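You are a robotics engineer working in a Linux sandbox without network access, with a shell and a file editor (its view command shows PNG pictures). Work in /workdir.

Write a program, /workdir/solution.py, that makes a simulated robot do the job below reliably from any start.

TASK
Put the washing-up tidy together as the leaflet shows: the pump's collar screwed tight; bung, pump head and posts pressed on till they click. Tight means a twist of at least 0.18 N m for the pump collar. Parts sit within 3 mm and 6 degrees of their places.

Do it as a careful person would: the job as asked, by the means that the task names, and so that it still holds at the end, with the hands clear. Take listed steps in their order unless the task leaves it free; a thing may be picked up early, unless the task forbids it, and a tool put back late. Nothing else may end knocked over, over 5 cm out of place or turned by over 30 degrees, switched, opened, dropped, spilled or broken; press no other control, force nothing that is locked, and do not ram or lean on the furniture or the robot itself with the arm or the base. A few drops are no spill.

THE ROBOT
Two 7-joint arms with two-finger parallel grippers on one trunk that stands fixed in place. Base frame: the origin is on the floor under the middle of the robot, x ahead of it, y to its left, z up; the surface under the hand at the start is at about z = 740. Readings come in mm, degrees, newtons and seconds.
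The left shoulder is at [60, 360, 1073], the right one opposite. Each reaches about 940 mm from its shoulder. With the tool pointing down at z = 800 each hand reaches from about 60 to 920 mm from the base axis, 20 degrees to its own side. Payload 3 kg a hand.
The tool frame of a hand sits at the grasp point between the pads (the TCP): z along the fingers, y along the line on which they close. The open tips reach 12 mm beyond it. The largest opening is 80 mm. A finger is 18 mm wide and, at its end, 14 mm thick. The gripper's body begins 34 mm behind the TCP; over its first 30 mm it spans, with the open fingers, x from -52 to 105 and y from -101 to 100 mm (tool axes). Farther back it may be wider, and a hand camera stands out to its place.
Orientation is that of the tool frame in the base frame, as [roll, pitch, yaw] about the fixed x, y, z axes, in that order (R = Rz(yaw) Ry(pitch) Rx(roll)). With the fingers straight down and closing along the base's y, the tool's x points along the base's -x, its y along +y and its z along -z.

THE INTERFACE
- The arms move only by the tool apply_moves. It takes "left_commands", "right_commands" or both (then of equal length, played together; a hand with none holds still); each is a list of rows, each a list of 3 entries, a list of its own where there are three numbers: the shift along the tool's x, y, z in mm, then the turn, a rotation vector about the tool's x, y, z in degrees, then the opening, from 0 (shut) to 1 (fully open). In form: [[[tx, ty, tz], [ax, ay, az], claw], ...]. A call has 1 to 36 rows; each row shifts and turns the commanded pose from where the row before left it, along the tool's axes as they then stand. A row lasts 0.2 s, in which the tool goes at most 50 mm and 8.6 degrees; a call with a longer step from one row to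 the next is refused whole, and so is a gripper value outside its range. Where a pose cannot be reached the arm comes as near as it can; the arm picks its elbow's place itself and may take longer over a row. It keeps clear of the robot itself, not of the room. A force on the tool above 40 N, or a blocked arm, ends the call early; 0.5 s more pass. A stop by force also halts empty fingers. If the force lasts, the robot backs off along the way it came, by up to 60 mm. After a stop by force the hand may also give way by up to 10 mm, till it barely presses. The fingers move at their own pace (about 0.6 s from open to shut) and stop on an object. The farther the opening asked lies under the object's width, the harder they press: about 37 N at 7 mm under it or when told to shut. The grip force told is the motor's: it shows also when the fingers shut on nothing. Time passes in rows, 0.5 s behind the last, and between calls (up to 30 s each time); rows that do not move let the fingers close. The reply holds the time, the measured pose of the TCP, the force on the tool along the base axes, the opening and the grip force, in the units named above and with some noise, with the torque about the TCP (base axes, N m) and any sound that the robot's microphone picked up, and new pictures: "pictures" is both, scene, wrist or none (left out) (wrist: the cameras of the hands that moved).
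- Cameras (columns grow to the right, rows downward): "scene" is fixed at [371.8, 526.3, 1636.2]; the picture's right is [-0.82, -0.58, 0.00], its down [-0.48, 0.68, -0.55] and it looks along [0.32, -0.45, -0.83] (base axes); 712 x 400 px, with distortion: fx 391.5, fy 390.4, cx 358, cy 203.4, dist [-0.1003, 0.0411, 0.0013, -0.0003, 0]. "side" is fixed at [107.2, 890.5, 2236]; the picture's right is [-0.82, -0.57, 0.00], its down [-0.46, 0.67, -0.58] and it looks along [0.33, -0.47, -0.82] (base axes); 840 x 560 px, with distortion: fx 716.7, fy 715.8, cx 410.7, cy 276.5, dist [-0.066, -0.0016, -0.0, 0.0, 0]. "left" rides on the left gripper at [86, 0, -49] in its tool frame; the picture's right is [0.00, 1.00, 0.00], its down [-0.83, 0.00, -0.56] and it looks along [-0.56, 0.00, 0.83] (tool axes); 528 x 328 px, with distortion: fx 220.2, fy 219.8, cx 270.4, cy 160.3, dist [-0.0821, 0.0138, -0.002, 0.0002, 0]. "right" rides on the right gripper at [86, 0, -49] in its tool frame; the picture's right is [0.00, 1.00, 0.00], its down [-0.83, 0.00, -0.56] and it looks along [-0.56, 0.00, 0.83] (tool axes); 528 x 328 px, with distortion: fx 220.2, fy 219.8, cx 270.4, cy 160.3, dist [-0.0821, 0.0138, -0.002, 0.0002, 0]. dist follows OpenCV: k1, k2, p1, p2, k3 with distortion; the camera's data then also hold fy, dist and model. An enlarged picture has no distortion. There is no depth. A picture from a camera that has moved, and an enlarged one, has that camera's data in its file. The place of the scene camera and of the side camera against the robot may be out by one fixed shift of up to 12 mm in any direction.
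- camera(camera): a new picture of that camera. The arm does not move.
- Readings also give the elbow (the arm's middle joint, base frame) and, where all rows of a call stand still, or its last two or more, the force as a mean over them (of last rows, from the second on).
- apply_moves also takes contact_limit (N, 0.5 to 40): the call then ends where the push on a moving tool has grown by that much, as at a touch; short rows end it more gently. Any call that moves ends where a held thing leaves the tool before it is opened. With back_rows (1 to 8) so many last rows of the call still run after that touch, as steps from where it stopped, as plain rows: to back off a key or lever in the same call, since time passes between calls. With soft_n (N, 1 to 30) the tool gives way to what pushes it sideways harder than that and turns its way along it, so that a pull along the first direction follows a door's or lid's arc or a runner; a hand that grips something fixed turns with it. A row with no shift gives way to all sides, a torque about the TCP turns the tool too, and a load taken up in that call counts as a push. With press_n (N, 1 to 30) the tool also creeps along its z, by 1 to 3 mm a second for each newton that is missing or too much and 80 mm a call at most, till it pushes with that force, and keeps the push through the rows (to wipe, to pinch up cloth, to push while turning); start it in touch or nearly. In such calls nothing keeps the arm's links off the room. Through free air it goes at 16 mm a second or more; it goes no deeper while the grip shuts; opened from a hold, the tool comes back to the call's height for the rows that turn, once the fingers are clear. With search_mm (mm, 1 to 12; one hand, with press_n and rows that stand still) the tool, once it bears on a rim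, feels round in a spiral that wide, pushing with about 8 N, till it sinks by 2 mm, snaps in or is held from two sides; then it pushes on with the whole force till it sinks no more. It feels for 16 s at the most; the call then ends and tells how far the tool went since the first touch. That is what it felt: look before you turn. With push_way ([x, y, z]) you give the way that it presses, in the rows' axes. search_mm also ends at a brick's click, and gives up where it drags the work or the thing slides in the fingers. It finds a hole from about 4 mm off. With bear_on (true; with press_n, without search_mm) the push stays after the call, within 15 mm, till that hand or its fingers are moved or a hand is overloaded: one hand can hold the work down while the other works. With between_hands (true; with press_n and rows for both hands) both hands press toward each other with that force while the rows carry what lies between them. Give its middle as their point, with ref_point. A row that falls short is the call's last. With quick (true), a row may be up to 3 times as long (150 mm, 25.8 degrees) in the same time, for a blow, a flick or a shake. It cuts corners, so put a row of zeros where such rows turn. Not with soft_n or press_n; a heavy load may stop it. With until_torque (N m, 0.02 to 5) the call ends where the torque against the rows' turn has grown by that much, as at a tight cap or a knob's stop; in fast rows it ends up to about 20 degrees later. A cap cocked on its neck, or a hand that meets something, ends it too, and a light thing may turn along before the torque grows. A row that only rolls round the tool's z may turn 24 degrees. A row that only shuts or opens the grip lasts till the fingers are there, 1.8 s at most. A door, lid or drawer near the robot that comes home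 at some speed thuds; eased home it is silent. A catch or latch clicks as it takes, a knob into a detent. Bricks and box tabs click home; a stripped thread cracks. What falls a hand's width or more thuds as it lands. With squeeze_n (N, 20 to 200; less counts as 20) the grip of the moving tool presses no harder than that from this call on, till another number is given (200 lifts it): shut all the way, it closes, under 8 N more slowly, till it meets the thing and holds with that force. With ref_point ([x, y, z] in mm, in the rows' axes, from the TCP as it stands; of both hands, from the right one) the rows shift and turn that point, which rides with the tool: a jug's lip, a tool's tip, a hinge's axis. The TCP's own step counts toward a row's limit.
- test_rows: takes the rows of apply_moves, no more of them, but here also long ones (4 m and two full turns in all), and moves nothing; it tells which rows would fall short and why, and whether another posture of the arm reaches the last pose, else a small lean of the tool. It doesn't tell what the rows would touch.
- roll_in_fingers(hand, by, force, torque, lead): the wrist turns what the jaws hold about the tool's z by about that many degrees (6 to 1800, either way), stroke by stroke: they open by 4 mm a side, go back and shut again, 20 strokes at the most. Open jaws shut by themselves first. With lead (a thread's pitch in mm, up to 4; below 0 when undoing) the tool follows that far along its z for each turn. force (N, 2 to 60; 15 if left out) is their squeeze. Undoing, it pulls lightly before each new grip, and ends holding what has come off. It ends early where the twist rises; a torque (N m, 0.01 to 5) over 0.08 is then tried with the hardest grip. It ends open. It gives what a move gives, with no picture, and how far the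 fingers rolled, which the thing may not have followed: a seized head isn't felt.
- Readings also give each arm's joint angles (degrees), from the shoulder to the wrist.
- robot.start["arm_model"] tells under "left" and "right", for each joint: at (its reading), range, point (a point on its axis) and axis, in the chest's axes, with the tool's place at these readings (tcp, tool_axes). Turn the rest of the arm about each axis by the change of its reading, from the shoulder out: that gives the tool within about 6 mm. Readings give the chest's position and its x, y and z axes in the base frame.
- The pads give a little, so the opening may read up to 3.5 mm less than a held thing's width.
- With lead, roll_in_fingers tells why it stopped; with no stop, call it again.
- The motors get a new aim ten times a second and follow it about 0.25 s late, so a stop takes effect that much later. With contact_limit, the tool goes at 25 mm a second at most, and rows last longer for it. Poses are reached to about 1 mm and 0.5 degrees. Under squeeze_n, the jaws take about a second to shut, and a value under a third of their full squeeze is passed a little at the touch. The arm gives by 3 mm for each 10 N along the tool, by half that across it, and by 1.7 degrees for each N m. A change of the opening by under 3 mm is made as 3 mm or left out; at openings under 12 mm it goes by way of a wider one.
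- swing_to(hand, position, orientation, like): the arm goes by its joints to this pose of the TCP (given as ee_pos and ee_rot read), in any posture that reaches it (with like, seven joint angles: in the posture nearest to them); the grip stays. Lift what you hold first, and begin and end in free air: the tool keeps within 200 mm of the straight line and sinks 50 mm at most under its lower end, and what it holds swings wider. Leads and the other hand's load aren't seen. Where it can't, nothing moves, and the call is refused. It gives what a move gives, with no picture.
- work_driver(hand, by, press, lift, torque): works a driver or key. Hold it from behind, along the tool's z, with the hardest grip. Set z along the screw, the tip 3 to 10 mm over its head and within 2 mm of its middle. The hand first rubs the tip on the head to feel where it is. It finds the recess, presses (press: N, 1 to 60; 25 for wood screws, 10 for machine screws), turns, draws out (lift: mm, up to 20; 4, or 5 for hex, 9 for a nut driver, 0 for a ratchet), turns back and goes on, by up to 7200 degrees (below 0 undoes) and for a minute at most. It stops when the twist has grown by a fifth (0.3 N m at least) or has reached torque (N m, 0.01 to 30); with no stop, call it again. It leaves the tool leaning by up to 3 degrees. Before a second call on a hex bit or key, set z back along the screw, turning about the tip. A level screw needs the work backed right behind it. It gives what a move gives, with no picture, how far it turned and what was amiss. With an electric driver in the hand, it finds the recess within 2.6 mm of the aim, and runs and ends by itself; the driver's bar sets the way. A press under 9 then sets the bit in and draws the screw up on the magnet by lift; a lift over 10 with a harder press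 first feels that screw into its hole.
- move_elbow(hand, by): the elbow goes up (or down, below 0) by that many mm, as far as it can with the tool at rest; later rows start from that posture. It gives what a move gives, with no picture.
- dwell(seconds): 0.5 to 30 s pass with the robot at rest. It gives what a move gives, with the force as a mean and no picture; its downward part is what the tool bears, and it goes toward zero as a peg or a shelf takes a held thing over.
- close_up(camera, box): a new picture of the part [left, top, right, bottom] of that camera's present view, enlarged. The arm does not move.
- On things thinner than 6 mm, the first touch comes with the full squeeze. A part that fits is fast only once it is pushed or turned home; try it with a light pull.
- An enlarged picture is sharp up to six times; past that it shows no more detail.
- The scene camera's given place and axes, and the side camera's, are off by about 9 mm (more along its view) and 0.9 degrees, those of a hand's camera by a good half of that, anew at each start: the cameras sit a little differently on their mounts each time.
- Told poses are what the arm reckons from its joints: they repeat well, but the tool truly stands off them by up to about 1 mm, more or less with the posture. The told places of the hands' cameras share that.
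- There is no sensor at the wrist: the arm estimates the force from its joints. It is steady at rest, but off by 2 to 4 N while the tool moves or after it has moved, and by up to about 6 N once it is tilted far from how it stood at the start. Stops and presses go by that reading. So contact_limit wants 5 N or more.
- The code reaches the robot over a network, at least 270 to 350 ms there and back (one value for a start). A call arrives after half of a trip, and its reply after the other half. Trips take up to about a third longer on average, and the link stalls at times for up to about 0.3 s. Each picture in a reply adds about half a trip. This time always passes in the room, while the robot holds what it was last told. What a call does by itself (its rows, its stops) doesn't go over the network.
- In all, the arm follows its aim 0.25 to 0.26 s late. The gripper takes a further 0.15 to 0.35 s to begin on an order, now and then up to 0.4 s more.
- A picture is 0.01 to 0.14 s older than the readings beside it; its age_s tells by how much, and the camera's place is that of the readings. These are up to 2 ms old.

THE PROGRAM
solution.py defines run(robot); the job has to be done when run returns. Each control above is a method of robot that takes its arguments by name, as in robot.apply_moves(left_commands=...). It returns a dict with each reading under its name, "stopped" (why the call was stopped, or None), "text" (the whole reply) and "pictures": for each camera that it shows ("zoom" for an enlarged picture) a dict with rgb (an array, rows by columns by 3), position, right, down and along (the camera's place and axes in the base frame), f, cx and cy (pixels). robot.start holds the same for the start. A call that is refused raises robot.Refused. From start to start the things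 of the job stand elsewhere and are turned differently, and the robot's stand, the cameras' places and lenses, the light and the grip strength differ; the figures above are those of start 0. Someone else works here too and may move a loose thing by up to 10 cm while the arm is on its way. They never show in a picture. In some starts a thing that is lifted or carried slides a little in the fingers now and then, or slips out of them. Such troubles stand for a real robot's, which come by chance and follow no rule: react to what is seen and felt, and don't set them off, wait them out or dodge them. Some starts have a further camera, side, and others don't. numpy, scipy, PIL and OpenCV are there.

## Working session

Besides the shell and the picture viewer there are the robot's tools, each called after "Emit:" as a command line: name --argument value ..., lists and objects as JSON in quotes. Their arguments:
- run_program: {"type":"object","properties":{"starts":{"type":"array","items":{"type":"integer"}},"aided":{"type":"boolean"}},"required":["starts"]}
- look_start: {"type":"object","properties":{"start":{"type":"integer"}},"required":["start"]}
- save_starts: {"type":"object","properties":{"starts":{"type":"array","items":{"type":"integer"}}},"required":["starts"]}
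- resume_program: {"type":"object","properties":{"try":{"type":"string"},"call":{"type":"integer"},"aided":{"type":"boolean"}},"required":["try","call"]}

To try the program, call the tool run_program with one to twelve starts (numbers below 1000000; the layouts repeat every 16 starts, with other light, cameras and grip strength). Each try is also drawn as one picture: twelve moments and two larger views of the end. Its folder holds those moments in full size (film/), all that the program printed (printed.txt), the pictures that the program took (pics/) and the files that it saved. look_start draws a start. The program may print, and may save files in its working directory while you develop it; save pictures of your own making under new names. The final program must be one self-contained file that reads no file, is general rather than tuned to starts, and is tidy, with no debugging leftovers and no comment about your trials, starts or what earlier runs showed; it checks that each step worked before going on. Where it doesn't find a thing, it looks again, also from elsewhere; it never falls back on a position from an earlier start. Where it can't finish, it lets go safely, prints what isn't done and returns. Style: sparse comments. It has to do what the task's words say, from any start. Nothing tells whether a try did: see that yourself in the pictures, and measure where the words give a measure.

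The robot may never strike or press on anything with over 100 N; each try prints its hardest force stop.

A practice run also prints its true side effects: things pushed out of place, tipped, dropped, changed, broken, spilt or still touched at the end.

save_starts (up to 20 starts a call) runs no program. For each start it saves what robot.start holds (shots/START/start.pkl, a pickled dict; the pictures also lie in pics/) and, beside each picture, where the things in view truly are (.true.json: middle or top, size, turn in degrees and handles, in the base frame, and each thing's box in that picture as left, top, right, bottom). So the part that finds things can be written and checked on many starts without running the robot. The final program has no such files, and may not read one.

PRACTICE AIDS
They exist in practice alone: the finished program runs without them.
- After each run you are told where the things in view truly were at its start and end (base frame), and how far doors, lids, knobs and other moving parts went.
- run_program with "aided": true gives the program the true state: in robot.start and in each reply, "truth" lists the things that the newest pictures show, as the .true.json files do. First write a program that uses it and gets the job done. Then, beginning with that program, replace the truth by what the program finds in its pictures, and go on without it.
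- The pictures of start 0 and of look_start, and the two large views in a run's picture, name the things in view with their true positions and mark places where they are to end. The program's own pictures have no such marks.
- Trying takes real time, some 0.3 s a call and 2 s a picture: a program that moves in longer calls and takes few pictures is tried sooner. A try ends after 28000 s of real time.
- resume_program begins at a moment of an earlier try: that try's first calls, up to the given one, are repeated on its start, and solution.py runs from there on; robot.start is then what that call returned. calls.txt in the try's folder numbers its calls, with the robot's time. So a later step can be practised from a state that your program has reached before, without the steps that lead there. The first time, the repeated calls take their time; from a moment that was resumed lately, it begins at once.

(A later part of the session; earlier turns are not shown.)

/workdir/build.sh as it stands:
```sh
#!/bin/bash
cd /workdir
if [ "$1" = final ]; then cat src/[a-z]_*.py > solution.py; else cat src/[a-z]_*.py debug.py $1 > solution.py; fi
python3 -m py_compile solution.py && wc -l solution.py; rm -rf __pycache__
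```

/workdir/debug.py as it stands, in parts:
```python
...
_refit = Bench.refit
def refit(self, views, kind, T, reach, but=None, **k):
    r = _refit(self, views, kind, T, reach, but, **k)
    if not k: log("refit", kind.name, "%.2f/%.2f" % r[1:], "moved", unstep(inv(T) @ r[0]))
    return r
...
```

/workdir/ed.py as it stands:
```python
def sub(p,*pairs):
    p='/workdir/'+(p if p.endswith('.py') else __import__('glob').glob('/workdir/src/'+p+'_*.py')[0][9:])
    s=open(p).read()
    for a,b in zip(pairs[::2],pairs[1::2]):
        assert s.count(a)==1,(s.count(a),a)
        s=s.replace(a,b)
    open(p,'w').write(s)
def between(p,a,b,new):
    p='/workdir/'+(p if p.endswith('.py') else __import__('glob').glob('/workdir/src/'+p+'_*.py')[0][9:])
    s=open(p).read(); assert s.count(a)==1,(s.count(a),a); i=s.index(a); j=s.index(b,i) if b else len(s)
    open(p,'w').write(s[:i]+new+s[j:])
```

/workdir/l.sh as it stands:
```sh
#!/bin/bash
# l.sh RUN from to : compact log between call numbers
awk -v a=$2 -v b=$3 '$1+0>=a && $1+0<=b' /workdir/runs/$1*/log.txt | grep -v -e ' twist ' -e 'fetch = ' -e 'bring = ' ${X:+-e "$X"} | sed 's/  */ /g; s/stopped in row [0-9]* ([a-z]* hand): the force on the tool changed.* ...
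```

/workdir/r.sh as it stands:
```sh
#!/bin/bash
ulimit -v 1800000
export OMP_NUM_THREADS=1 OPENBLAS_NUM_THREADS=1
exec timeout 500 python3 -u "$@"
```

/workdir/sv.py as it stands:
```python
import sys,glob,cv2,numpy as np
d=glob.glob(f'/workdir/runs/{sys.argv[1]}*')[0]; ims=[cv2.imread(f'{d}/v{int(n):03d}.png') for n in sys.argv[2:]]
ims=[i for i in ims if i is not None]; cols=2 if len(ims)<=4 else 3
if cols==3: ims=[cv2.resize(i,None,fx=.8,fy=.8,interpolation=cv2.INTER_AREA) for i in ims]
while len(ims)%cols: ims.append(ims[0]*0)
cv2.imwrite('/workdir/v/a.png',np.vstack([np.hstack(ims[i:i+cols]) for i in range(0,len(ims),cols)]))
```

Emit:
run_program --starts '[48,53,54,28,29,30,31]' --aided true

```text
start 48: the program crashed; ended at 116 s after 63 calls; force stops 0; side effects: none; picture: runs/032_start48/film.png
truly, at the start (base frame, mm): tidy base middle [735.0, 61.0, 758.0], turned -176.0 degrees; square soap flask middle [853.0, 253.0, 788.0], turned -67.0 degrees; pump tube middle [827.0, 386.0, 809.0], turned -100.0 degrees; sponge divider middle [730.0, -200.0, 777.0], turned -98.0 degrees; sponge divider middle [718.0, -279.0, 777.0], turned -98.0 degrees; brush holder middle [821.0, -193.0, 784.0], turned -98.0 degrees; bamboo bar middle [725.0, -43.0, 746.0], turned 2.0 degrees; pump collar middle [731.0, 508.0, 754.0], turned 165.0 degrees; pump head middle [708.0, 452.0, 759.0], turned -100.0 degrees; drain bung middle [772.0, 405.0, 754.0], turned -176.0 degrees; rail post middle [828.0, -285.0, 827.0], turned -98.0 degrees; rail post middle [820.0, -340.0, 827.0], turned -98.0 degrees; pump insert middle [761.0, 448.0, 785.0], turned -100.0 degrees; rail insert middle [739.0, -242.0, 749.0], turned -98.0 degrees
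truly, at the end (base frame, mm): tidy base middle [735.0, 61.0, 758.0], turned -176.0 degrees; square soap flask middle [853.0, 253.0, 788.0], turned -67.0 degrees; pump tube middle [827.0, 386.0, 809.0], turned -100.0 degrees; sponge divider middle [730.0, -200.0, 777.0], turned -98.0 degrees; sponge divider middle [718.0, -279.0, 777.0], turned -98.0 degrees; brush holder middle [821.0, -193.0, 784.0], turned -98.0 degrees; bamboo bar middle [725.0, -43.0, 746.0], turned 2.0 degrees; pump collar middle [731.0, 508.0, 754.0], turned 165.0 degrees; pump head middle [708.0, 452.0, 759.0], turned -100.0 degrees; drain bung middle [772.0, 405.0, 754.0], turned -176.0 degrees; rail post middle [828.0, -285.0, 827.0], turned -98.0 degrees; rail post middle [820.0, -340.0, 827.0], turned -98.0 degrees; rail insert middle [739.0, -242.0, 749.0], turned -98.0 degrees; tidy leaflet middle [1024.0, -52.0, 873.0], turned -90.0 degrees; pump insert middle [761.0, 448.0, 785.0], turned -100.0 degrees
Traceback (most recent call last):
  File "solution.py", line 2140, in run
    try: job.run()
         ~~~~~~~^^
  File "solution.py", line 2035, in run
    self.attempt(self.centre_base, 4)
    ~~~~~~~~~~~~^^^^^^^^^^^^^^^^^^^^^
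  File "solution.py", line 2011, in attempt
    if action() is not False:
       ~~~~~~^^
  File "solution.py", line 2096, in g
    try: r = f(self, *a, **k)
             ~^^^^^^^^^^^^^^^
  File "solution.py", line 1708, in centre_base
    self.pick(self.base, move)
    ~~~~~~~~~^^^^^^^^^^^^^^^^^
  File "solution.py", line 2096, in g
    try: r = f(self, *a, **k)
             ~^^^^^^^^^^^^^^^
  File "solution.py", line 1621, in pick
    if not self.sight(arm.look(around(thing.kind.shape, planned, 12)), thing, 7):
           ~~~~~~~~~~^^^^^^^^^^^^^^^^^^^^^^^^^^^^^^^^^^^^^^^^^^^^^^^^^^^^^^^^^^^
  File "solution.py", line 2096, in g
    try: r = f(self, *a, **k)
             ~^^^^^^^^^^^^^^^
  File "solution.py", line 1609, in sight
    T, edges, colour = self.bench.refit([view], thing.kind, thing.pose, reach, thing, settle)
                       ~~~~~~~~~~~~~~~~^^^^^^^^^^^^^^^^^^^^^^^^^^^^^^^^^^^^^^^^^^^^^^^^^^^^^^
TypeError: refit() takes from 5 to 6 positional arguments but 7 were given

start 53: the program crashed; ended at 112 s after 63 calls; force stops 0; side effects: none; picture: runs/032_start53/film.png
truly, at the start (base frame, mm): tidy base middle [734.0, 73.0, 758.0], turned -82.0 degrees; square soap flask middle [871.0, 498.0, 788.0], turned -168.0 degrees; pump tube middle [790.0, 345.0, 809.0], turned -92.0 degrees; sponge divider middle [686.0, -249.0, 777.0], turned -87.0 degrees; sponge divider middle [690.0, -329.0, 777.0], turned -87.0 degrees; brush holder middle [507.0, -14.0, 779.0], turned 86.0 degrees; bamboo bar middle [606.0, -293.0, 758.0], turned -87.0 degrees; pump collar middle [731.0, 461.0, 754.0], turned 179.0 degrees; pump head middle [705.0, 376.0, 759.0], turned 82.0 degrees; drain bung middle [684.0, 331.0, 759.0], turned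 -92.0 degrees; rail post middle [799.0, -314.0, 827.0], turned -87.0 degrees; rail post middle [802.0, -369.0, 827.0], turned -87.0 degrees; rail insert middle [703.0, -289.0, 749.0], turned -87.0 degrees; pump insert middle [716.0, 398.0, 785.0], turned -92.0 degrees
truly, at the end (base frame, mm): tidy base middle [734.0, 73.0, 758.0], turned -82.0 degrees; square soap flask middle [871.0, 498.0, 788.0], turned -168.0 degrees; pump tube middle [790.0, 345.0, 809.0], turned -92.0 degrees; sponge divider middle [686.0, -249.0, 777.0], turned -87.0 degrees; sponge divider middle [690.0, -329.0, 777.0], turned -87.0 degrees; brush holder middle [507.0, -14.0, 779.0], turned 86.0 degrees; bamboo bar middle [606.0, -293.0, 758.0], turned -87.0 degrees; pump collar middle [731.0, 461.0, 754.0], turned 179.0 degrees; pump head middle [705.0, 376.0, 759.0], turned 82.0 degrees; drain bung middle [684.0, 331.0, 759.0], turned -92.0 degrees; rail post middle [799.0, -314.0, 827.0], turned -87.0 degrees; rail post middle [802.0, -369.0, 827.0], turned -87.0 degrees; pump insert middle [716.0, 398.0, 785.0], turned -92.0 degrees; tidy leaflet middle [965.0, -125.0, 873.0], turned -90.0 degrees; rail insert middle [703.0, -289.0, 749.0], turned -87.0 degrees
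Traceback (most recent call last):
  File "solution.py", line 2140, in run
    try: job.run()
         ~~~~~~~^^
  File "solution.py", line 2035, in run
    self.attempt(self.centre_base, 4)
    ~~~~~~~~~~~~^^^^^^^^^^^^^^^^^^^^^
  File "solution.py", line 2011, in attempt
    if action() is not False:
       ~~~~~~^^
  File "solution.py", line 2096, in g
    try: r = f(self, *a, **k)
             ~^^^^^^^^^^^^^^^
  File "solution.py", line 1708, in centre_base
    self.pick(self.base, move)
    ~~~~~~~~~^^^^^^^^^^^^^^^^^
  File "solution.py", line 2096, in g
    try: r = f(self, *a, **k)
             ~^^^^^^^^^^^^^^^
  File "solution.py", line 1621, in pick
    if not self.sight(arm.look(around(thing.kind.shape, planned, 12)), thing, 7):
           ~~~~~~~~~~^^^^^^^^^^^^^^^^^^^^^^^^^^^^^^^^^^^^^^^^^^^^^^^^^^^^^^^^^^^
  File "solution.py", line 2096, in g
    try: r = f(self, *a, **k)
             ~^^^^^^^^^^^^^^^
  File "solution.py", line 1609, in sight
    T, edges, colour = self.bench.refit([view], thing.kind, thing.pose, reach, thing, settle)
                       ~~~~~~~~~~~~~~~~^^^^^^^^^^^^^^^^^^^^^^^^^^^^^^^^^^^^^^^^^^^^^^^^^^^^^^
TypeError: refit() takes from 5 to 6 positional arguments but 7 were given

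start 54: the program crashed; ended at 117 s after 63 calls; force stops 0; side effects: none; picture: runs/032_start54/film.png
truly, at the start (base frame, mm): tidy base middle [658.0, 206.0, 758.0], turned 52.0 degrees; square soap flask middle [918.0, 289.0, 788.0], turned -100.0 degrees; pump tube middle [799.0, 471.0, 809.0], turned -80.0 degrees; sponge divider middle [654.0, -160.0, 777.0], turned -81.0 degrees; sponge divider middle [667.0, -239.0, 777.0], turned -81.0 degrees; brush holder middle [703.0, -98.0, 784.0], turned -167.0 degrees; bamboo bar middle [579.0, -212.0, 758.0], turned -81.0 degrees; pump collar middle [715.0, 550.0, 754.0], turned -157.0 degrees; pump head middle [665.0, 492.0, 759.0], turned -80.0 degrees; drain bung middle [727.0, 459.0, 754.0], turned -12.0 degrees; rail post middle [774.0, -211.0, 827.0], turned -81.0 degrees; rail post middle [783.0, -265.0, 827.0], turned -81.0 degrees; rail insert middle [675.0, -197.0, 749.0], turned -81.0 degrees; tidy leaflet middle [971.0, -23.0, 873.0], turned -89.0 degrees
truly, at the end (base frame, mm): tidy base middle [658.0, 206.0, 758.0], turned 52.0 degrees; square soap flask middle [918.0, 289.0, 788.0], turned -100.0 degrees; pump tube middle [799.0, 471.0, 809.0], turned -80.0 degrees; sponge divider middle [654.0, -160.0, 777.0], turned -81.0 degrees; sponge divider middle [667.0, -239.0, 777.0], turned -81.0 degrees; brush holder middle [703.0, -98.0, 784.0], turned -167.0 degrees; bamboo bar middle [579.0, -212.0, 758.0], turned -81.0 degrees; pump collar middle [715.0, 550.0, 754.0], turned -157.0 degrees; pump head middle [665.0, 492.0, 759.0], turned -80.0 degrees; drain bung middle [727.0, 459.0, 754.0], turned -12.0 degrees; rail post middle [774.0, -211.0, 827.0],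 turned -81.0 degrees; rail post middle [783.0, -265.0, 827.0], turned -81.0 degrees; pump insert middle [716.0, 507.0, 785.0], turned -80.0 degrees; tidy leaflet middle [971.0, -23.0, 873.0], turned -89.0 degrees; rail insert middle [675.0, -197.0, 749.0], turned -81.0 degrees
Traceback (most recent call last):
  File "solution.py", line 2140, in run
    try: job.run()
         ~~~~~~~^^
  File "solution.py", line 2035, in run
    self.attempt(self.centre_base, 4)
    ~~~~~~~~~~~~^^^^^^^^^^^^^^^^^^^^^
  File "solution.py", line 2011, in attempt
    if action() is not False:
       ~~~~~~^^
  File "solution.py", line 2096, in g
    try: r = f(self, *a, **k)
             ~^^^^^^^^^^^^^^^
  File "solution.py", line 1708, in centre_base
    self.pick(self.base, move)
    ~~~~~~~~~^^^^^^^^^^^^^^^^^
  File "solution.py", line 2096, in g
    try: r = f(self, *a, **k)
             ~^^^^^^^^^^^^^^^
  File "solution.py", line 1621, in pick
    if not self.sight(arm.look(around(thing.kind.shape, planned, 12)), thing, 7):
           ~~~~~~~~~~^^^^^^^^^^^^^^^^^^^^^^^^^^^^^^^^^^^^^^^^^^^^^^^^^^^^^^^^^^^
  File "solution.py", line 2096, in g
    try: r = f(self, *a, **k)
             ~^^^^^^^^^^^^^^^
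  File "solution.py", line 1609, in sight
    T, edges, colour = self.bench.refit([view], thing.kind, thing.pose, reach, thing, settle)
                       ~~~~~~~~~~~~~~~~^^^^^^^^^^^^^^^^^^^^^^^^^^^^^^^^^^^^^^^^^^^^^^^^^^^^^^
TypeError: refit() takes from 5 to 6 positional arguments but 7 were given

start 28: the program crashed; ended at 71 s after 58 calls; force stops 0; side effects: none; picture: runs/032_start28/film.png
truly, at the start (base frame, mm): tidy base middle [679.0, 161.0, 758.0], turned 97.0 degrees; square soap flask middle [527.0, 308.0, 788.0], turned -23.0 degrees; pump tube middle [780.0, 448.0, 809.0], turned -93.0 degrees; sponge divider middle [665.0, -122.0, 777.0], turned -95.0 degrees; sponge divider middle [658.0, -202.0, 777.0], turned -95.0 degrees; brush holder middle [818.0, 61.0, 779.0], turned 2.0 degrees; bamboo bar middle [580.0, -156.0, 758.0], turned -95.0 degrees; pump collar middle [695.0, 557.0, 754.0], turned 14.0 degrees; pump head middle [651.0, 452.0, 759.0], turned -91.0 degrees; drain bung middle [717.0, 480.0, 754.0], turned -60.0 degrees; rail post middle [769.0, -201.0, 827.0], turned -95.0 degrees; rail post middle [764.0, -255.0, 827.0], turned -95.0 degrees; rail insert middle [676.0, -163.0, 749.0], turned -95.0 degrees; tidy leaflet middle [968.0, 0.0, 873.0], turned -91.0 degrees; pump insert middle [708.0, 502.0, 785.0], turned -93.0 degrees
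truly, at the end (base frame, mm): tidy base middle [679.0, 161.0, 758.0], turned 97.0 degrees; square soap flask middle [527.0, 308.0, 788.0], turned -23.0 degrees; pump tube middle [780.0, 448.0, 809.0], turned -93.0 degrees; sponge divider middle [665.0, -122.0, 777.0], turned -95.0 degrees; sponge divider middle [658.0, -202.0, 777.0], turned -95.0 degrees; brush holder middle [818.0, 61.0, 779.0], turned 2.0 degrees; bamboo bar middle [580.0, -156.0, 758.0], turned -95.0 degrees; pump collar middle [695.0, 557.0, 754.0], turned 14.0 degrees; pump head middle [651.0, 452.0, 759.0], turned -91.0 degrees; drain bung middle [717.0, 480.0, 754.0], turned -60.0 degrees; rail post middle [769.0, -201.0, 827.0], turned -95.0 degrees; rail post middle [764.0, -255.0, 827.0], turned -95.0 degrees; tidy leaflet middle [968.0, 0.0, 873.0], turned -91.0 degrees; rail insert middle [676.0, -163.0, 749.0], turned -95.0 degrees; pump insert middle [708.0, 502.0, 785.0], turned -93.0 degrees
Traceback (most recent call last):
  File "solution.py", line 2140, in run
    try: job.run()
         ~~~~~~~^^
  File "solution.py", line 2034, in run
    if self.attempt(self.survey, 4):
       ~~~~~~~~~~~~^^^^^^^^^^^^^^^^
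  File "solution.py", line 2011, in attempt
    if action() is not False:
       ~~~~~~^^
  File "solution.py", line 2096, in g
    try: r = f(self, *a, **k)
             ~^^^^^^^^^^^^^^^
  File "solution.py", line 1564, in survey
    self.discover(scan, kind)
    ~~~~~~~~~~~~~^^^^^^^^^^^^
  File "solution.py", line 1575, in discover
    rival, other = self.bench.search(scan, kind, range(usual, len(kind.rests)))
                   ~~~~~~~~~~~~~~~~~^^^^^^^^^^^^^^^^^^^^^^^^^^^^^^^^^^^^^^^^^^^
  File "solution.py", line 2096, in g
    try: r = f(self, *a, **k)
             ~^^^^^^^^^^^^^^^
  File "solution.py", line 993, in search
    for reach, lean in [(10, 20)] * (max(rests) > 0) + [(6, 5)]:
                                     ~~~^^^^^^^
ValueError: max() iterable argument is empty

start 29: the program crashed; ended at 111 s after 63 calls; force stops 0; side effects: none; picture: runs/032_start29/film.png
truly, at the start (base frame, mm): tidy base middle [722.0, 75.0, 758.0], turned 97.0 degrees; square soap flask middle [885.0, 255.0, 788.0], turned 62.0 degrees; pump tube middle [841.0, 355.0, 809.0], turned -90.0 degrees; sponge divider middle [743.0, -237.0, 777.0], turned -84.0 degrees; sponge divider middle [752.0, -316.0, 777.0], turned -84.0 degrees; brush holder middle [846.0, -8.0, 779.0], turned 23.0 degrees; bamboo bar middle [669.0, -164.0, 755.0], turned -14.0 degrees; pump collar middle [713.0, 464.0, 754.0], turned -113.0 degrees; pump head middle [708.0, 349.0, 759.0], turned -115.0 degrees; drain bung middle [773.0, 375.0, 753.0], turned -154.0 degrees; rail post middle [860.0, -294.0, 827.0], turned -84.0 degrees; rail post middle [866.0, -349.0, 827.0], turned -84.0 degrees; rail insert middle [762.0, -275.0, 749.0], turned -84.0 degrees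; pump insert middle [766.0, 405.0, 785.0], turned -90.0 degrees
truly, at the end (base frame, mm): tidy base middle [722.0, 75.0, 758.0], turned 97.0 degrees; square soap flask middle [885.0, 255.0, 788.0], turned 62.0 degrees; pump tube middle [841.0, 355.0, 809.0], turned -90.0 degrees; sponge divider middle [743.0, -237.0, 777.0], turned -84.0 degrees; sponge divider middle [752.0, -316.0, 777.0], turned -84.0 degrees; brush holder middle [846.0, -8.0, 779.0], turned 23.0 degrees; bamboo bar middle [669.0, -164.0, 755.0], turned -14.0 degrees; pump collar middle [713.0, 464.0, 754.0], turned -113.0 degrees; pump head middle [708.0, 349.0, 759.0], turned -115.0 degrees; drain bung middle [773.0, 375.0, 753.0], turned -154.0 degrees; rail post middle [860.0, -294.0, 827.0], turned -84.0 degrees; rail post middle [866.0, -349.0, 827.0], turned -84.0 degrees; tidy leaflet middle [1020.0, -118.0, 873.0], turned -90.0 degrees; rail insert middle [762.0, -275.0, 749.0], turned -84.0 degrees; pump insert middle [766.0, 405.0, 785.0], turned -90.0 degrees
Traceback (most recent call last):
  File "solution.py", line 2140, in run
    try: job.run()
         ~~~~~~~^^
  File "solution.py", line 2035, in run
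    self.attempt(self.centre_base, 4)
    ~~~~~~~~~~~~^^^^^^^^^^^^^^^^^^^^^
  File "solution.py", line 2011, in attempt
    if action() is not False:
       ~~~~~~^^
  File "solution.py", line 2096, in g
    try: r = f(self, *a, **k)
             ~^^^^^^^^^^^^^^^
  File "solution.py", line 1708, in centre_base
    self.pick(self.base, move)
    ~~~~~~~~~^^^^^^^^^^^^^^^^^
  File "solution.py", line 2096, in g
    try: r = f(self, *a, **k)
             ~^^^^^^^^^^^^^^^
  File "solution.py", line 1621, in pick
    if not self.sight(arm.look(around(thing.kind.shape, planned, 12)), thing, 7):
           ~~~~~~~~~~^^^^^^^^^^^^^^^^^^^^^^^^^^^^^^^^^^^^^^^^^^^^^^^^^^^^^^^^^^^
  File "solution.py", line 2096, in g
    try: r = f(self, *a, **k)
             ~^^^^^^^^^^^^^^^
  File "solution.py", line 1609, in sight
    T, edges, colour = self.bench.refit([view], thing.kind, thing.pose, reach, thing, settle)
                       ~~~~~~~~~~~~~~~~^^^^^^^^^^^^^^^^^^^^^^^^^^^^^^^^^^^^^^^^^^^^^^^^^^^^^^
TypeError: refit() takes from 5 to 6 positional arguments but 7 were given

start 30: the program crashed; ended at 73 s after 58 calls; force stops 0; side effects: none; picture: runs/032_start30/film.png
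truly, at the start (base frame, mm): tidy base middle [623.0, -3.0, 758.0], turned 0.0 degrees; square soap flask middle [526.0, 179.0, 788.0], turned 1.0 degrees; pump tube middle [734.0, 321.0, 809.0], turned -79.0 degrees; sponge divider middle [609.0, -301.0, 777.0], turned -78.0 degrees; sponge divider middle [625.0, -379.0, 777.0], turned -78.0 degrees; brush holder middle [671.0, -228.0, 784.0], turned -96.0 degrees; bamboo bar middle [536.0, -356.0, 758.0], turned -78.0 degrees; pump collar middle [611.0, 409.0, 754.0], turned -79.0 degrees; pump head middle [673.0, 411.0, 759.0], turned -88.0 degrees; drain bung middle [647.0, 338.0, 753.0], turned -17.0 degrees; rail post middle [731.0, -347.0, 827.0], turned -78.0 degrees; rail post middle [742.0, -401.0, 827.0], turned -78.0 degrees; rail insert middle [631.0, -337.0, 749.0], turned -78.0 degrees; pump insert middle [651.0, 356.0, 785.0], turned -79.0 degrees; tidy leaflet middle [915.0, -175.0, 873.0], turned -90.0 degrees
truly, at the end (base frame, mm): tidy base middle [623.0, -3.0, 758.0], turned 0.0 degrees; square soap flask middle [526.0, 179.0, 788.0], turned 1.0 degrees; pump tube middle [734.0, 321.0, 809.0], turned -79.0 degrees; sponge divider middle [609.0, -301.0, 777.0], turned -78.0 degrees; brush holder middle [671.0, -228.0, 784.0], turned -96.0 degrees; bamboo bar middle [536.0, -356.0, 758.0], turned -78.0 degrees; pump collar middle [611.0, 409.0, 754.0], turned -79.0 degrees; pump head middle [673.0, 411.0, 759.0], turned -88.0 degrees; drain bung middle [647.0, 338.0, 753.0], turned -17.0 degrees; rail post middle [731.0, -347.0, 827.0], turned -78.0 degrees; rail post middle [742.0, -401.0, 827.0], turned -78.0 degrees; tidy leaflet middle [915.0, -175.0, 873.0], turned -90.0 degrees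; rail insert middle [631.0, -337.0, 749.0], turned -78.0 degrees; pump insert middle [651.0, 356.0, 785.0], turned -79.0 degrees
Traceback (most recent call last):
  File "solution.py", line 2140, in run
    try: job.run()
         ~~~~~~~^^
  File "solution.py", line 2034, in run
    if self.attempt(self.survey, 4):
       ~~~~~~~~~~~~^^^^^^^^^^^^^^^^
  File "solution.py", line 2011, in attempt
    if action() is not False:
       ~~~~~~^^
  File "solution.py", line 2096, in g
    try: r = f(self, *a, **k)
             ~^^^^^^^^^^^^^^^
  File "solution.py", line 1564, in survey
    self.discover(scan, kind)
    ~~~~~~~~~~~~~^^^^^^^^^^^^
  File "solution.py", line 1575, in discover
    rival, other = self.bench.search(scan, kind, range(usual, len(kind.rests)))
                   ~~~~~~~~~~~~~~~~~^^^^^^^^^^^^^^^^^^^^^^^^^^^^^^^^^^^^^^^^^^^
  File "solution.py", line 2096, in g
    try: r = f(self, *a, **k)
             ~^^^^^^^^^^^^^^^
  File "solution.py", line 993, in search
    for reach, lean in [(10, 20)] * (max(rests) > 0) + [(6, 5)]:
                                     ~~~^^^^^^^
ValueError: max() iterable argument is empty

start 31: the program crashed; ended at 72 s after 58 calls; force stops 0; side effects: none; picture: runs/032_start31/film.png
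truly, at the start (base frame, mm): tidy base middle [596.0, 146.0, 758.0], turned -71.0 degrees; square soap flask middle [742.0, 485.0, 793.0], turned -102.0 degrees; pump tube middle [727.0, 386.0, 809.0], turned -102.0 degrees; sponge divider middle [609.0, -203.0, 777.0], turned -100.0 degrees; sponge divider middle [595.0, -282.0, 777.0], turned -100.0 degrees; brush holder middle [677.0, -54.0, 779.0], turned -86.0 degrees; bamboo bar middle [521.0, -229.0, 758.0], turned -100.0 degrees; pump collar middle [677.0, 499.0, 754.0], turned -153.0 degrees; pump head middle [611.0, 455.0, 759.0], turned -102.0 degrees; drain bung middle [627.0, 412.0, 754.0], turned -170.0 degrees; rail post middle [706.0, -291.0, 827.0], turned -100.0 degrees; rail post middle [696.0, -345.0, 827.0], turned -100.0 degrees; rail insert middle [617.0, -245.0, 749.0], turned -100.0 degrees; tidy leaflet middle [915.0, -75.0, 873.0], turned -90.0 degrees; pump insert middle [663.0, 450.0, 785.0], turned -102.0 degrees
truly, at the end (base frame, mm): tidy base middle [596.0, 146.0, 758.0], turned -71.0 degrees; square soap flask middle [742.0, 485.0, 793.0], turned -102.0 degrees; pump tube middle [727.0, 386.0, 809.0], turned -102.0 degrees; sponge divider middle [609.0, -203.0, 777.0], turned -100.0 degrees; sponge divider middle [595.0, -282.0, 777.0], turned -100.0 degrees; brush holder middle [677.0, -54.0, 779.0], turned -86.0 degrees; bamboo bar middle [521.0, -229.0, 758.0], turned -100.0 degrees; pump collar middle [677.0, 499.0, 754.0], turned -153.0 degrees; pump head middle [611.0, 455.0, 759.0], turned -102.0 degrees; drain bung middle [627.0, 412.0, 754.0], turned -170.0 degrees; rail post middle [706.0, -291.0, 827.0], turned -100.0 degrees; rail post middle [696.0, -345.0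, 827.0], turned -100.0 degrees; tidy leaflet middle [915.0, -75.0, 873.0], turned -90.0 degrees; rail insert middle [617.0, -245.0, 749.0], turned -100.0 degrees; pump insert middle [663.0, 450.0, 785.0], turned -102.0 degrees
Traceback (most recent call last):
  File "solution.py", line 2140, in run
    try: job.run()
         ~~~~~~~^^
  File "solution.py", line 2034, in run
    if self.attempt(self.survey, 4):
       ~~~~~~~~~~~~^^^^^^^^^^^^^^^^
  File "solution.py", line 2011, in attempt
    if action() is not False:
       ~~~~~~^^
  File "solution.py", line 2096, in g
    try: r = f(self, *a, **k)
             ~^^^^^^^^^^^^^^^
  File "solution.py", line 1564, in survey
    self.discover(scan, kind)
    ~~~~~~~~~~~~~^^^^^^^^^^^^
  File "solution.py", line 1575, in discover
    rival, other = self.bench.search(scan, kind, range(usual, len(kind.rests)))
                   ~~~~~~~~~~~~~~~~~^^^^^^^^^^^^^^^^^^^^^^^^^^^^^^^^^^^^^^^^^^^
  File "solution.py", line 2096, in g
    try: r = f(self, *a, **k)
             ~^^^^^^^^^^^^^^^
  File "solution.py", line 993, in search
    for reach, lean in [(10, 20)] * (max(rests) > 0) + [(6, 5)]:
                                     ~~~^^^^^^^
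ValueError: max() iterable argument is empty
```

```bash
cd /workdir; cat > t.py <<'EOF'
from ed import *
sub('d','[(10, 20)] * (max(rests) > 0)','[(10, 20)] * any(rests)')
sub('debug.py','''def refit(self, views, kind, T, reach, but=None, **k):
    r = _refit(self, views, kind, T, reach, but, **k)''','''def refit(self, views, kind, T, reach, but=None, *a, **k):
    r = _refit(self, views, kind, T, reach, but, *a, **k)''')
EOF
./r.sh t.py; ./build.sh; python3 -m pyflakes solution.py 2>/dev/null | head; rm -rf runs/032_* runs/02[6-9]_* runs/03[01]_*; du -sh runs; df -h /workdir | tail -1
```

```text
2142 solution.py
2.0G	runs
/dev/vda        252G  3.5G   78G   5% /
```

Emit:
run_program --starts '[28,29]' --aided true

```text
start 28: the program ran to its end; ended at 842 s after 435 calls; force stops 0; side effects: none; picture: runs/033_start28/film.png
truly, at the start (base frame, mm): tidy base middle [679.0, 161.0, 758.0], turned 97.0 degrees; square soap flask middle [527.0, 308.0, 788.0], turned -23.0 degrees; pump tube middle [780.0, 448.0, 809.0], turned -93.0 degrees; sponge divider middle [665.0, -122.0, 777.0], turned -95.0 degrees; sponge divider middle [658.0, -202.0, 777.0], turned -95.0 degrees; brush holder middle [818.0, 61.0, 779.0], turned 2.0 degrees; bamboo bar middle [580.0, -156.0, 758.0], turned -95.0 degrees; pump collar middle [695.0, 557.0, 754.0], turned 14.0 degrees; pump head middle [651.0, 452.0, 759.0], turned -91.0 degrees; drain bung middle [717.0, 480.0, 754.0], turned -60.0 degrees; rail post middle [769.0, -201.0, 827.0], turned -95.0 degrees; rail post middle [764.0, -255.0, 827.0], turned -95.0 degrees; rail insert middle [676.0, -163.0, 749.0], turned -95.0 degrees; tidy leaflet middle [968.0, 0.0, 873.0], turned -91.0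 degrees; pump insert middle [708.0, 502.0, 785.0], turned -93.0 degrees
truly, at the end (base frame, mm): tidy base middle [551.0, 100.0, 758.0], turned -180.0 degrees; square soap flask middle [527.0, 308.0, 788.0], turned -23.0 degrees; pump tube middle [780.0, 448.0, 809.0], turned -93.0 degrees; sponge divider middle [665.0, -122.0, 777.0], turned -95.0 degrees; sponge divider middle [658.0, -202.0, 777.0], turned -95.0 degrees; brush holder middle [818.0, 61.0, 779.0], turned 2.0 degrees; bamboo bar middle [580.0, -156.0, 758.0], turned -95.0 degrees; pump collar middle [695.0, 557.0, 754.0], turned 14.0 degrees; pump head middle [651.0, 452.0, 759.0], turned -91.0 degrees; drain bung middle [464.0, -61.0, 748.0], turned -51.0 degrees; rail post middle [769.0, -201.0, 827.0], turned -95.0 degrees; rail post middle [764.0, -255.0, 827.0], turned -95.0 degrees; pump insert middle [708.0, 502.0, 785.0], turned -93.0 degrees
Trying again: the base is not where it was
Trying again: the base is not where it was
Trying again: the base is not where it was
Trying again: the base is not where it was
Trying again: the base is not where it was
Trying again: the base is not where it was
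Trying again: the base is not where it was
Trying again: the base is not where it was
Trying again: the base is not where it was
Trying again: the base is not where it was
Trying again: the base is not where it was
Not done: bung, flask, tube, collar, head, divider, divider, cup, post, post, bar.

start 29: the program ran to its end; ended at 942 s after 482 calls; force stops 0; side effects: none; picture: runs/033_start29/film.png
truly, at the start (base frame, mm): tidy base middle [722.0, 75.0, 758.0], turned 97.0 degrees; square soap flask middle [885.0, 255.0, 788.0], turned 62.0 degrees; pump tube middle [841.0, 355.0, 809.0], turned -90.0 degrees; sponge divider middle [743.0, -237.0, 777.0], turned -84.0 degrees; sponge divider middle [752.0, -316.0, 777.0], turned -84.0 degrees; brush holder middle [846.0, -8.0, 779.0], turned 23.0 degrees; bamboo bar middle [669.0, -164.0, 755.0], turned -14.0 degrees; pump collar middle [713.0, 464.0, 754.0], turned -113.0 degrees; pump head middle [708.0, 349.0, 759.0], turned -115.0 degrees; drain bung middle [773.0, 375.0, 753.0], turned -154.0 degrees; rail post middle [860.0, -294.0, 827.0], turned -84.0 degrees; rail post middle [866.0, -349.0, 827.0], turned -84.0 degrees; rail insert middle [762.0, -275.0, 749.0], turned -84.0 degrees; pump insert middle [766.0, 405.0, 785.0], turned -90.0 degrees
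truly, at the end (base frame, mm): tidy base middle [551.0, 60.0, 758.0], turned 150.0 degrees; square soap flask middle [634.0, 26.0, 801.0], turned -31.0 degrees; pump tube middle [634.0, 26.0, 827.0], turned 147.0 degrees; sponge divider middle [579.0, 59.0, 785.0], turned 150.0 degrees; sponge divider middle [536.0, 83.0, 785.0], turned -30.0 degrees; brush holder middle [481.0, 115.0, 792.0], turned 105.0 degrees; bamboo bar middle [530.0, 23.0, 908.0], turned 150.0 degrees; pump collar middle [634.0, 26.0, 847.0], turned 137.0 degrees; pump head middle [640.0, 37.0, 887.0], turned 150.0 degrees; drain bung middle [557.0, 71.0, 767.0], turned 50.0 degrees; rail post middle [440.0, 77.0, 836.0], turned 13.0 degrees; rail post middle [621.0, -29.0, 836.0], turned 28.0 degrees
The tidy is assembled.
```

```bash
cd /workdir; X='~ apply' ./l.sh 033_start28 58 215 150 | grep -v -e 'set_down ' -e 'bring ' | grep -e refit -e sight -e search -e TROUBLE -e inspect -e recalib | head -30; ./r.sh sv.py 033_start28 $(ls runs/033_start28/v*.png | sed 's/.*v0*\([0-9]*\).png/\1/' | sed -n '6,9p')
```

```text
58 68 refit leaflet 0.80/0.76 moved [ 2.7 2.1 0. -0. 0. -1.3]
58 68 search = (0.93 <710.9 504.5 740.0 t0.0 y-93.6>) pump tray [4s]
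58 68 search = (0.88 <677.5 -161.6 740.0 t0.0 y-94.8>) rail tray [2s]
58 68 search = (0 None) rail tray 
58 68 search = (1.03 <529.1 310.4 738.3 t0.0 y68.2>) flask [3s]
58 68 search = (1.22 <820.8 61.3 740.0 t0.0 y7.5>) cup 
58 68 search = (1.19 <665.6 -121.2 745.0 t0.0 y-94.7>) divider 
58 68 search = (1.10 <659.1 -201.0 745.0 t0.0 y-94.3>) divider 
58 68 search = (1.01 <782.3 449.4 749.0 t0.0 y7.5>) tube 
58 68 search = (1.09 <698.6 558.9 745.0 t0.0 y7.5>) collar 
58 68 search = (0.92 <666.9 453.5 745.0 t0.0 y-91.0>) head 
58 68 search = (0.93 <714.4 492.2 754.8 t85.2 y26.7>) bung [3s]
58 68 search = (1.14 <768.9 -200.4 745.0 t0.0 y7.5>) post [3s]
58 68 search = (1.10 <765.0 -254.9 745.0 t0.0 y-94.8>) post [2s]
58 68 search = (1.08 <581.0 -154.2 752.0 t1.7 y85.3>) bar 
63 106 refit base 0.78/0.82 moved [ 0.8 -0.7 0. 0. 0. -0.1]
63 106 sight = True base<680.1 163.4 740.0 t0.0 y96.8> truth-est [-1.1 -2.4 -0.5] tilt 0 dyaw 0.2 
75 128 inspect = v32 base<551.5 100.8 764.6 t0.3 y179.9> held [-0.3 -0.3 -0. -0.1 -0. 0. ] m 0.79 truth-est [ 0.6 -0.7 0.8] tilt 0 dyaw 0.1 
80 137 refit base 0.78/0.77 moved [-0.8 -0.2 0.1 0.1 0.1 0. ]
80 137 sight = True base<550.8 100.7 740.0 t0.0 y180.0> truth-est [ 0.2 -0.7 -0.5] tilt 0 dyaw 0.0 
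80 137 recalibrate
118 187 recalibrate = None [-2.79, -3.17, -4.74, 0.48, -0.25, -0.18] [1.98, -1.95, -1.58, 0.5, -0.09, -0.22]truth-est [-0.7 -0.5 -0.5] tilt 0 dyaw -0.
123 202 refit bung 0.76/0.84 moved [-2.9 0.1 -0.9 0.9 2.8 -0.3]
123 202 sight = True bung<711.4 491.7 755.0 t84.2 y29.5> truth-est [-0.8 -0.5 0.3] tilt 96 dyaw 0.5 
135 226 inspect = v47 bung<471.3 -49.6 774.7 t83.7 y-28.0> held [ 0.2 0.2 0.1 0. -0.1 -0. ] m 0.68 truth-est [-0.9 -0.2 0.8] tilt 98 dyaw -1.0 
140 234 refit bung 0.79/0.86 moved [-0.3 -0.2 -1. 0. -0.3 14.7]
140 234 sight = True bung<472.5 -48.0 750.0 t83.7 y-30.5> truth-est [-1. -0.9 -0.5] tilt 96 dyaw -6.5 
143 241 refit bung 0.76/0.86 moved [ 0.7 0. 0. 0. -0.2 0. ]
143 241 sight = True bung<473.1 -48.4 750.0 t83.7 y-30.7> truth-est [-1.6 -0.5 -0.5] tilt 96 dyaw -6.3 
155 262 inspect = v50 bung<551.6 112.1 772.7 t10.0 y-14.7> held [ 0. -0. 0.4 -0.1 -0. 0. ] m 0.72 truth-est [0.4 0.1 1.6] tilt 9 dyaw -0.3 
```

View /workdir/v/a.png

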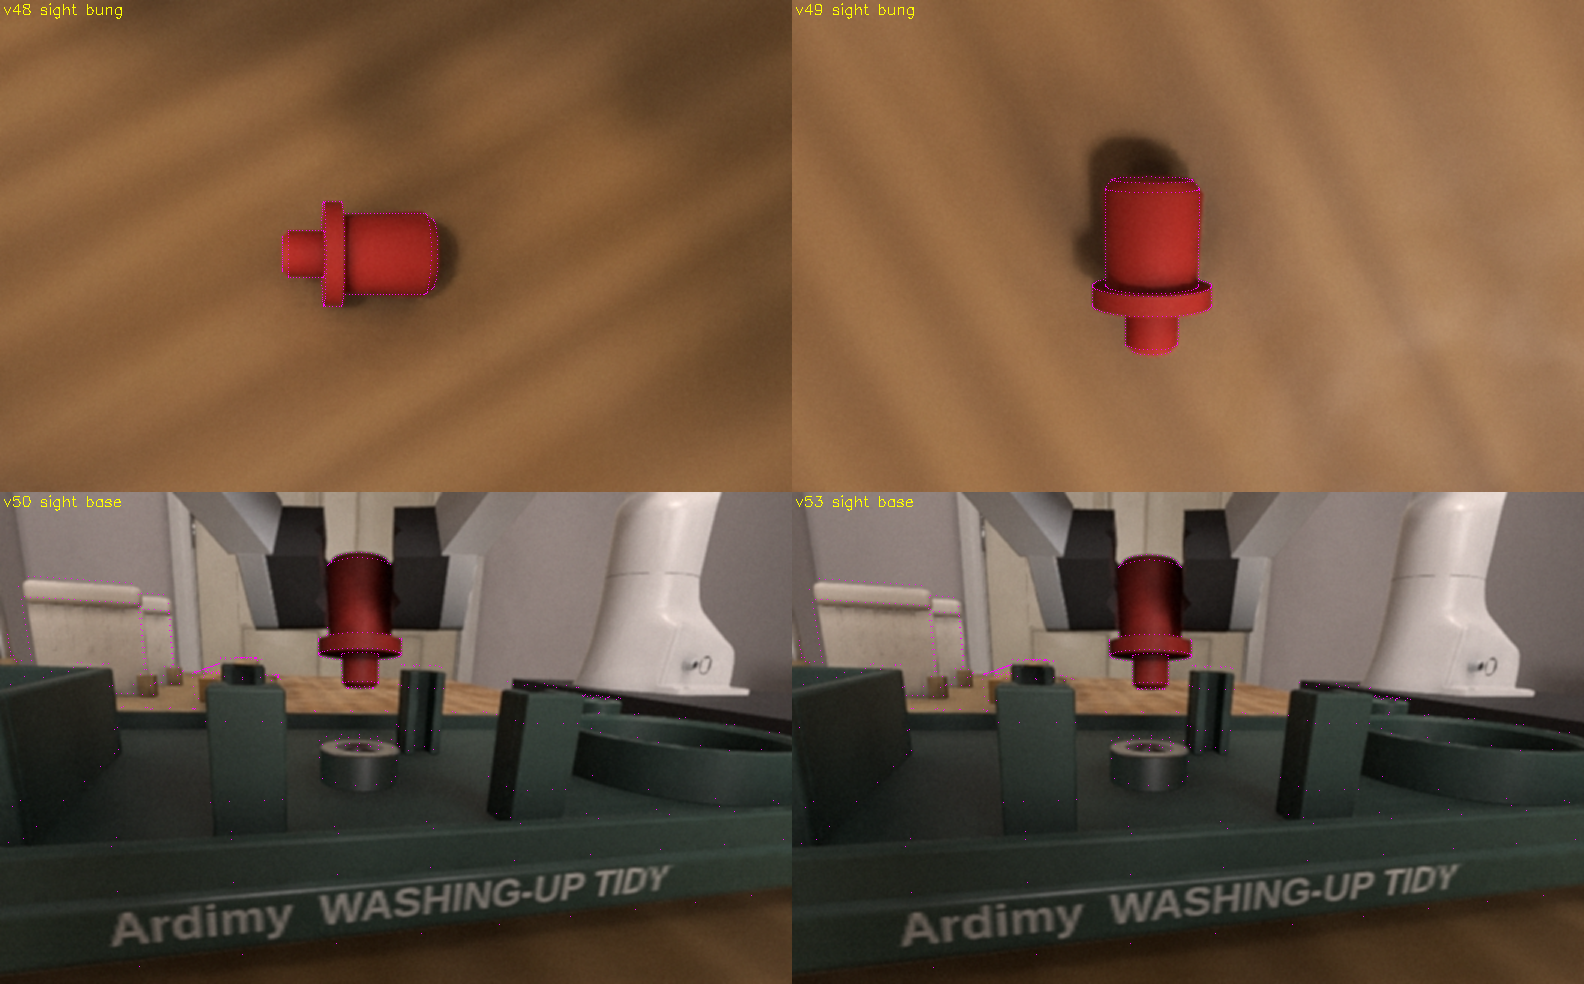

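```bash
cd /workdir; grep -e 'refit base' -e 'search' runs/033_start28/log.txt | sed -n '18,50p' | awk '{$1=$1};1' | cut -c1-100 | head -14; sed -n '/^class View/,/^def hunt/p' src/c_vision.py
```

```text
155 262 refit base 0.49/0.72 moved [-1. -5.3 0. 0. 0. 1.1]
166 287 search = (1.11 <551.1 100.6 740.0 t0.0 y-179.9>) base
171 301 refit base 0.49/0.72 moved [-1.7 -4.7 0. 0. 0. 1. ]
181 324 search = (1.11 <551.1 100.5 740.0 t0.0 y-180.0>) base [2s]
186 338 refit base 0.41/0.73 moved [-1. -1. 0. 0. 0. 0.]
196 360 search = (1.11 <551.1 100.7 740.0 t0.0 y-179.9>) base [2s]
212 389 search = (0.89 <705.9 251.3 750.0 t83.7 y0.3>) bung
227 420 refit base 0.44/0.74 moved [-1.2 -4.6 0. 0. 0. 0.8]
239 445 search = (1.09 <551.0 100.9 740.0 t0.0 y-179.9>) base [3s]
244 460 refit base 0.43/0.73 moved [-0.9 -4.5 0. 0. 0. 1.2]
256 485 search = (1.09 <551.0 100.8 740.0 t0.0 y-179.9>) base [2s]
261 499 refit base 0.49/0.74 moved [-1.3 -2.6 0. 0. 0. -0.6]
273 525 search = (1.10 <551.2 100.7 740.0 t0.0 y-179.9>) base [2s]
300 582 refit base 0.39/0.71 moved [-1.3 -5.2 0. 0. 0. 1.2]
class View:
    """An enlarged picture of a hand's camera, with what was in front of the scene when it was taken."""
    BINS = 8

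    def __init__(self, picture, lens, screens):
        u, _, vt = np.linalg.svd(np.c_[picture["right"], picture["down"], picture["along"]])
        self.told, self.lens, self.screens = pose(u @ vt, picture["position"]), lens, screens
        self.f, self.centre = picture["f"], np.array([picture["cx"], picture["cy"]]) - 0.5
        self.rgb = np.ascontiguousarray(picture["rgb"], np.uint8)
        self.size = np.array(self.rgb.shape[1::-1])
        self.maps = {}

    @property
    def camera(self):
        return self.told @ step(self.lens.offset)

    def image(self):
        return cv2.GaussianBlur(self.rgb.astype(np.float32), (0, 0), 0.7)

    def edges(self):
        """Per pixel: the strength of a thinned edge, and the direction across it."""
        smooth = cv2.GaussianBlur(self.image, (0, 0), 0.7)
        gx, gy = cv2.Sobel(smooth, -1, 1, 0) / 8, cv2.Sobel(smooth, -1, 0, 1) / 8
        a, b, c = (gx * gx).mean(2), (gx * gy).mean(2), (gy * gy).mean(2)
        way = 0.5 * np.arctan2(2 * b, a - c)
        strength = np.sqrt(np.hypot(a - c, 2 * b)) * np.sqrt(110 / (smooth.mean(2) + 20))
        low = max(1.0, 2.5 * np.percentile(strength, 35))
        dx, dy = (np.int16(50 * strength * g(way)) for g in (np.cos, np.sin))
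        return strength * (cv2.Canny(dx, dy, 50 * low, 90 * low, L2gradient=True) > 0), way

    def edge_distance(self):
        """For each direction, the distance in quarter pixels to the nearest edge that runs that way."""
        strength, way = self.edges
        runs = [(strength > 0) & (np.abs(wrap(way * self.BINS / np.pi - k, self.BINS)) < 1) for k in range(self.BINS)]
        return np.uint8([np.minimum(4 * cv2.distanceTransform(np.uint8(~run), cv2.DIST_L2, 3), 255) for run in runs])

    def outside(self, hulls, margin):
        """A mask of the pixels that lie a margin away from some convex bodies."""
        mask = np.ones(self.rgb.shape[:2], np.uint8)
        for hull in hulls:
            if apply(inv(self.camera), hull)[:, 2].min() > 10:
                cv2.fillConvexPoly(mask, cv2.convexHull(np.int32(self.project(hull))), 0)
        return cv2.erode(mask, np.ones((2 * margin + 1,) * 2))

    def unscreened(self):
        return self.outside([apply(T, hull) for shape, T in self.screens for hull in shape.hulls], 7)

    def evidence(self, cue, clutter):
        """A blurred map of a colour, or of edges that could be upright or, off the clutter, level at twice a heading."""
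        blur = 2.0 * self.f / (self.camera[2, 3] - TABLE)
        if cue == "seen":
            return np.float32(self.unscreened)
        if cue in COLOURS:
            return cv2.GaussianBlur(tinted(tone(self.image) - self.lens.wood, cue), (0, 0), blur / 2) * self.unscreened
        strength, way = self.edges
        v, u = np.nonzero(strength * self.unscreened * self.outside([] if cue == "upright" else clutter, 4))
        across = np.c_[np.cos(way[v, u]), np.sin(way[v, u])]
        n = unit(np.c_[across, -((np.c_[u, v] - self.centre) * across).sum(1) / self.f]) @ self.camera[:3, :3].T
        twice = 2 * np.arctan2(n[:, 0], -n[:, 1])
        worth = {"cos": np.cos(twice), "sin": np.sin(twice), "upright": 1.3 * np.exp(-(n[:, 2] / 0.1) ** 2) - 0.3}[cue]
        out = np.zeros_like(strength)
        out[v, u] = worth * strength[v, u] / (strength[v, u] + 4)
        return cv2.GaussianBlur(out, (0, 0), blur) * np.float32(2.5 * blur)

    def support(self, blur):
        """How much nearer to an edge each pixel is than its neighbours are on the whole."""
        if blur not in self.maps:
            near = np.float32(120 * np.exp(-0.5 * (np.arange(256) / 4 / blur) ** 2))[self.edge_distance]
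            span = (int(8 * blur) + 9,) * 2
            self.maps[blur] = np.int8([m - 0.7 * cv2.blur(m, span) for m in near])
        return self.maps[blur]

    def project(self, points, camera=None):
        q = apply(inv(self.camera if camera is None else camera), points)
        return q[..., :2] / np.maximum(q[..., 2:], 1e-3) * self.f + self.centre

    def inside(self, uv, margin=4):
        return ((uv >= margin) & (uv < self.size - 1 - margin)).all(-1)

    def hidden(self, points, others=()):
        eye, out = self.camera[:3, 3], np.zeros(len(points), bool)
        rays = unit(points - eye)
        for shape, T in [*self.screens, *others]:
            to = apply(T, shape.middle) - eye
            near = np.flatnonzero(~out & (to @ to - np.maximum(rays @ to, 0) ** 2 < shape.reach ** 2))
            if len(near):
                out[near] = shape.hides(apply(inv(T), eye), apply(inv(T), points[near]), 1.0)
        return out

    def outline(self, shape, T, others, count):
        """The edges of a shape that should show: world points, pixels and normals in the picture."""
        eye = apply(inv(T), self.camera[:3, 3])
        pitch = max(3 * np.linalg.norm(eye - shape.middle) / self.f, shape.length / count)
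        points, tangents = shape.edges(eye, pitch)
        points, tangents = apply(T, points), tangents @ T[:3, :3].T
        uv = self.project(points)
        keep = np.flatnonzero(self.inside(uv))
        keep = keep[~self.hidden(points[keep], others)]
        along = unit(self.project(points[keep] + 0.1 * tangents[keep]) - uv[keep])
        return points[keep], uv[keep], np.c_[-along[:, 1], along[:, 0]]

    def bin(self, normals):
        return np.round(np.arctan2(normals[:, 1], normals[:, 0]) * self.BINS / np.pi).astype(int) % self.BINS

    def flow(self, points, frame):
        """Pixels per mm and per degree as the points move with a frame: points by 2 by 6."""
        uv = self.project(points)
        local = apply(inv(frame), points)
        return np.stack([self.project(apply(frame @ nudge, local)) - uv for nudge in NUDGES], -1) / 1e-3

    def nearest_edge(self, uv, normals, span):
        """Offsets along the normals to the best edge within the span, and how clear each is."""
        offsets = np.arange(-span - 1.5, span + 1.6, 0.5)
        along, profile = np.c_[-normals[:, 1], normals[:, 0]], 0
        for side in (-1.5, -0.5, 0.5, 1.5):
            at = np.float32(uv[:, None] + offsets[:, None] * normals[:, None] + side * along[:, None])
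            profile = profile + cv2.remap(self.image, at, None, cv2.INTER_CUBIC, borderMode=cv2.BORDER_REPLICATE) / 4
        slope = np.linalg.norm(profile[:, 2:] - profile[:, :-2], axis=2)
        before, peak, after, offsets = slope[:, :-2], slope[:, 1:-1], slope[:, 2:], offsets[2:-2]
        worth = ((peak >= after) & (peak > before)) * peak / (peak + 8) * np.exp(-0.5 * (offsets / (0.6 * span)) ** 2)
        best = np.arange(len(uv)), worth.argmax(1)
        a, b, c = before[best], peak[best], after[best]
        clear = (worth[best] > 0) * np.clip((b - 2) / 8, 0, 1)
        return (offsets[best[1]] + 0.25 * (a - c) / np.minimum(a - 2 * b + c, -1e-6)) * (clear > 0), clear

    def match(self, shape, T, others=(), play=0):
        """The share of the shape's edges that the picture bears out, within some pixels' play, and their count."""
        _, uv, normals = self.outline(shape, T, others, 400)
        (u, v), bins = np.round(uv).astype(int).T, self.bin(normals)
        near = [np.count_nonzero(self.edge_distance[bins, v + dv, u + du] < 6) * (1 - 0.03 * np.hypot(du, dv))
                for du, dv in itertools.product(range(-play, play + 1), repeat=2)]
        return max(near) / max(len(uv), 1), len(uv)


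NUDGES = [step(d) for d in 1e-3 * np.eye(6)]
SAMPLES = np.random.default_rng(0).uniform(-1, 1, (4000, 6))
SAMPLES[0] = 0


def hunt(views, shape, T, frame, doubt, others):
```

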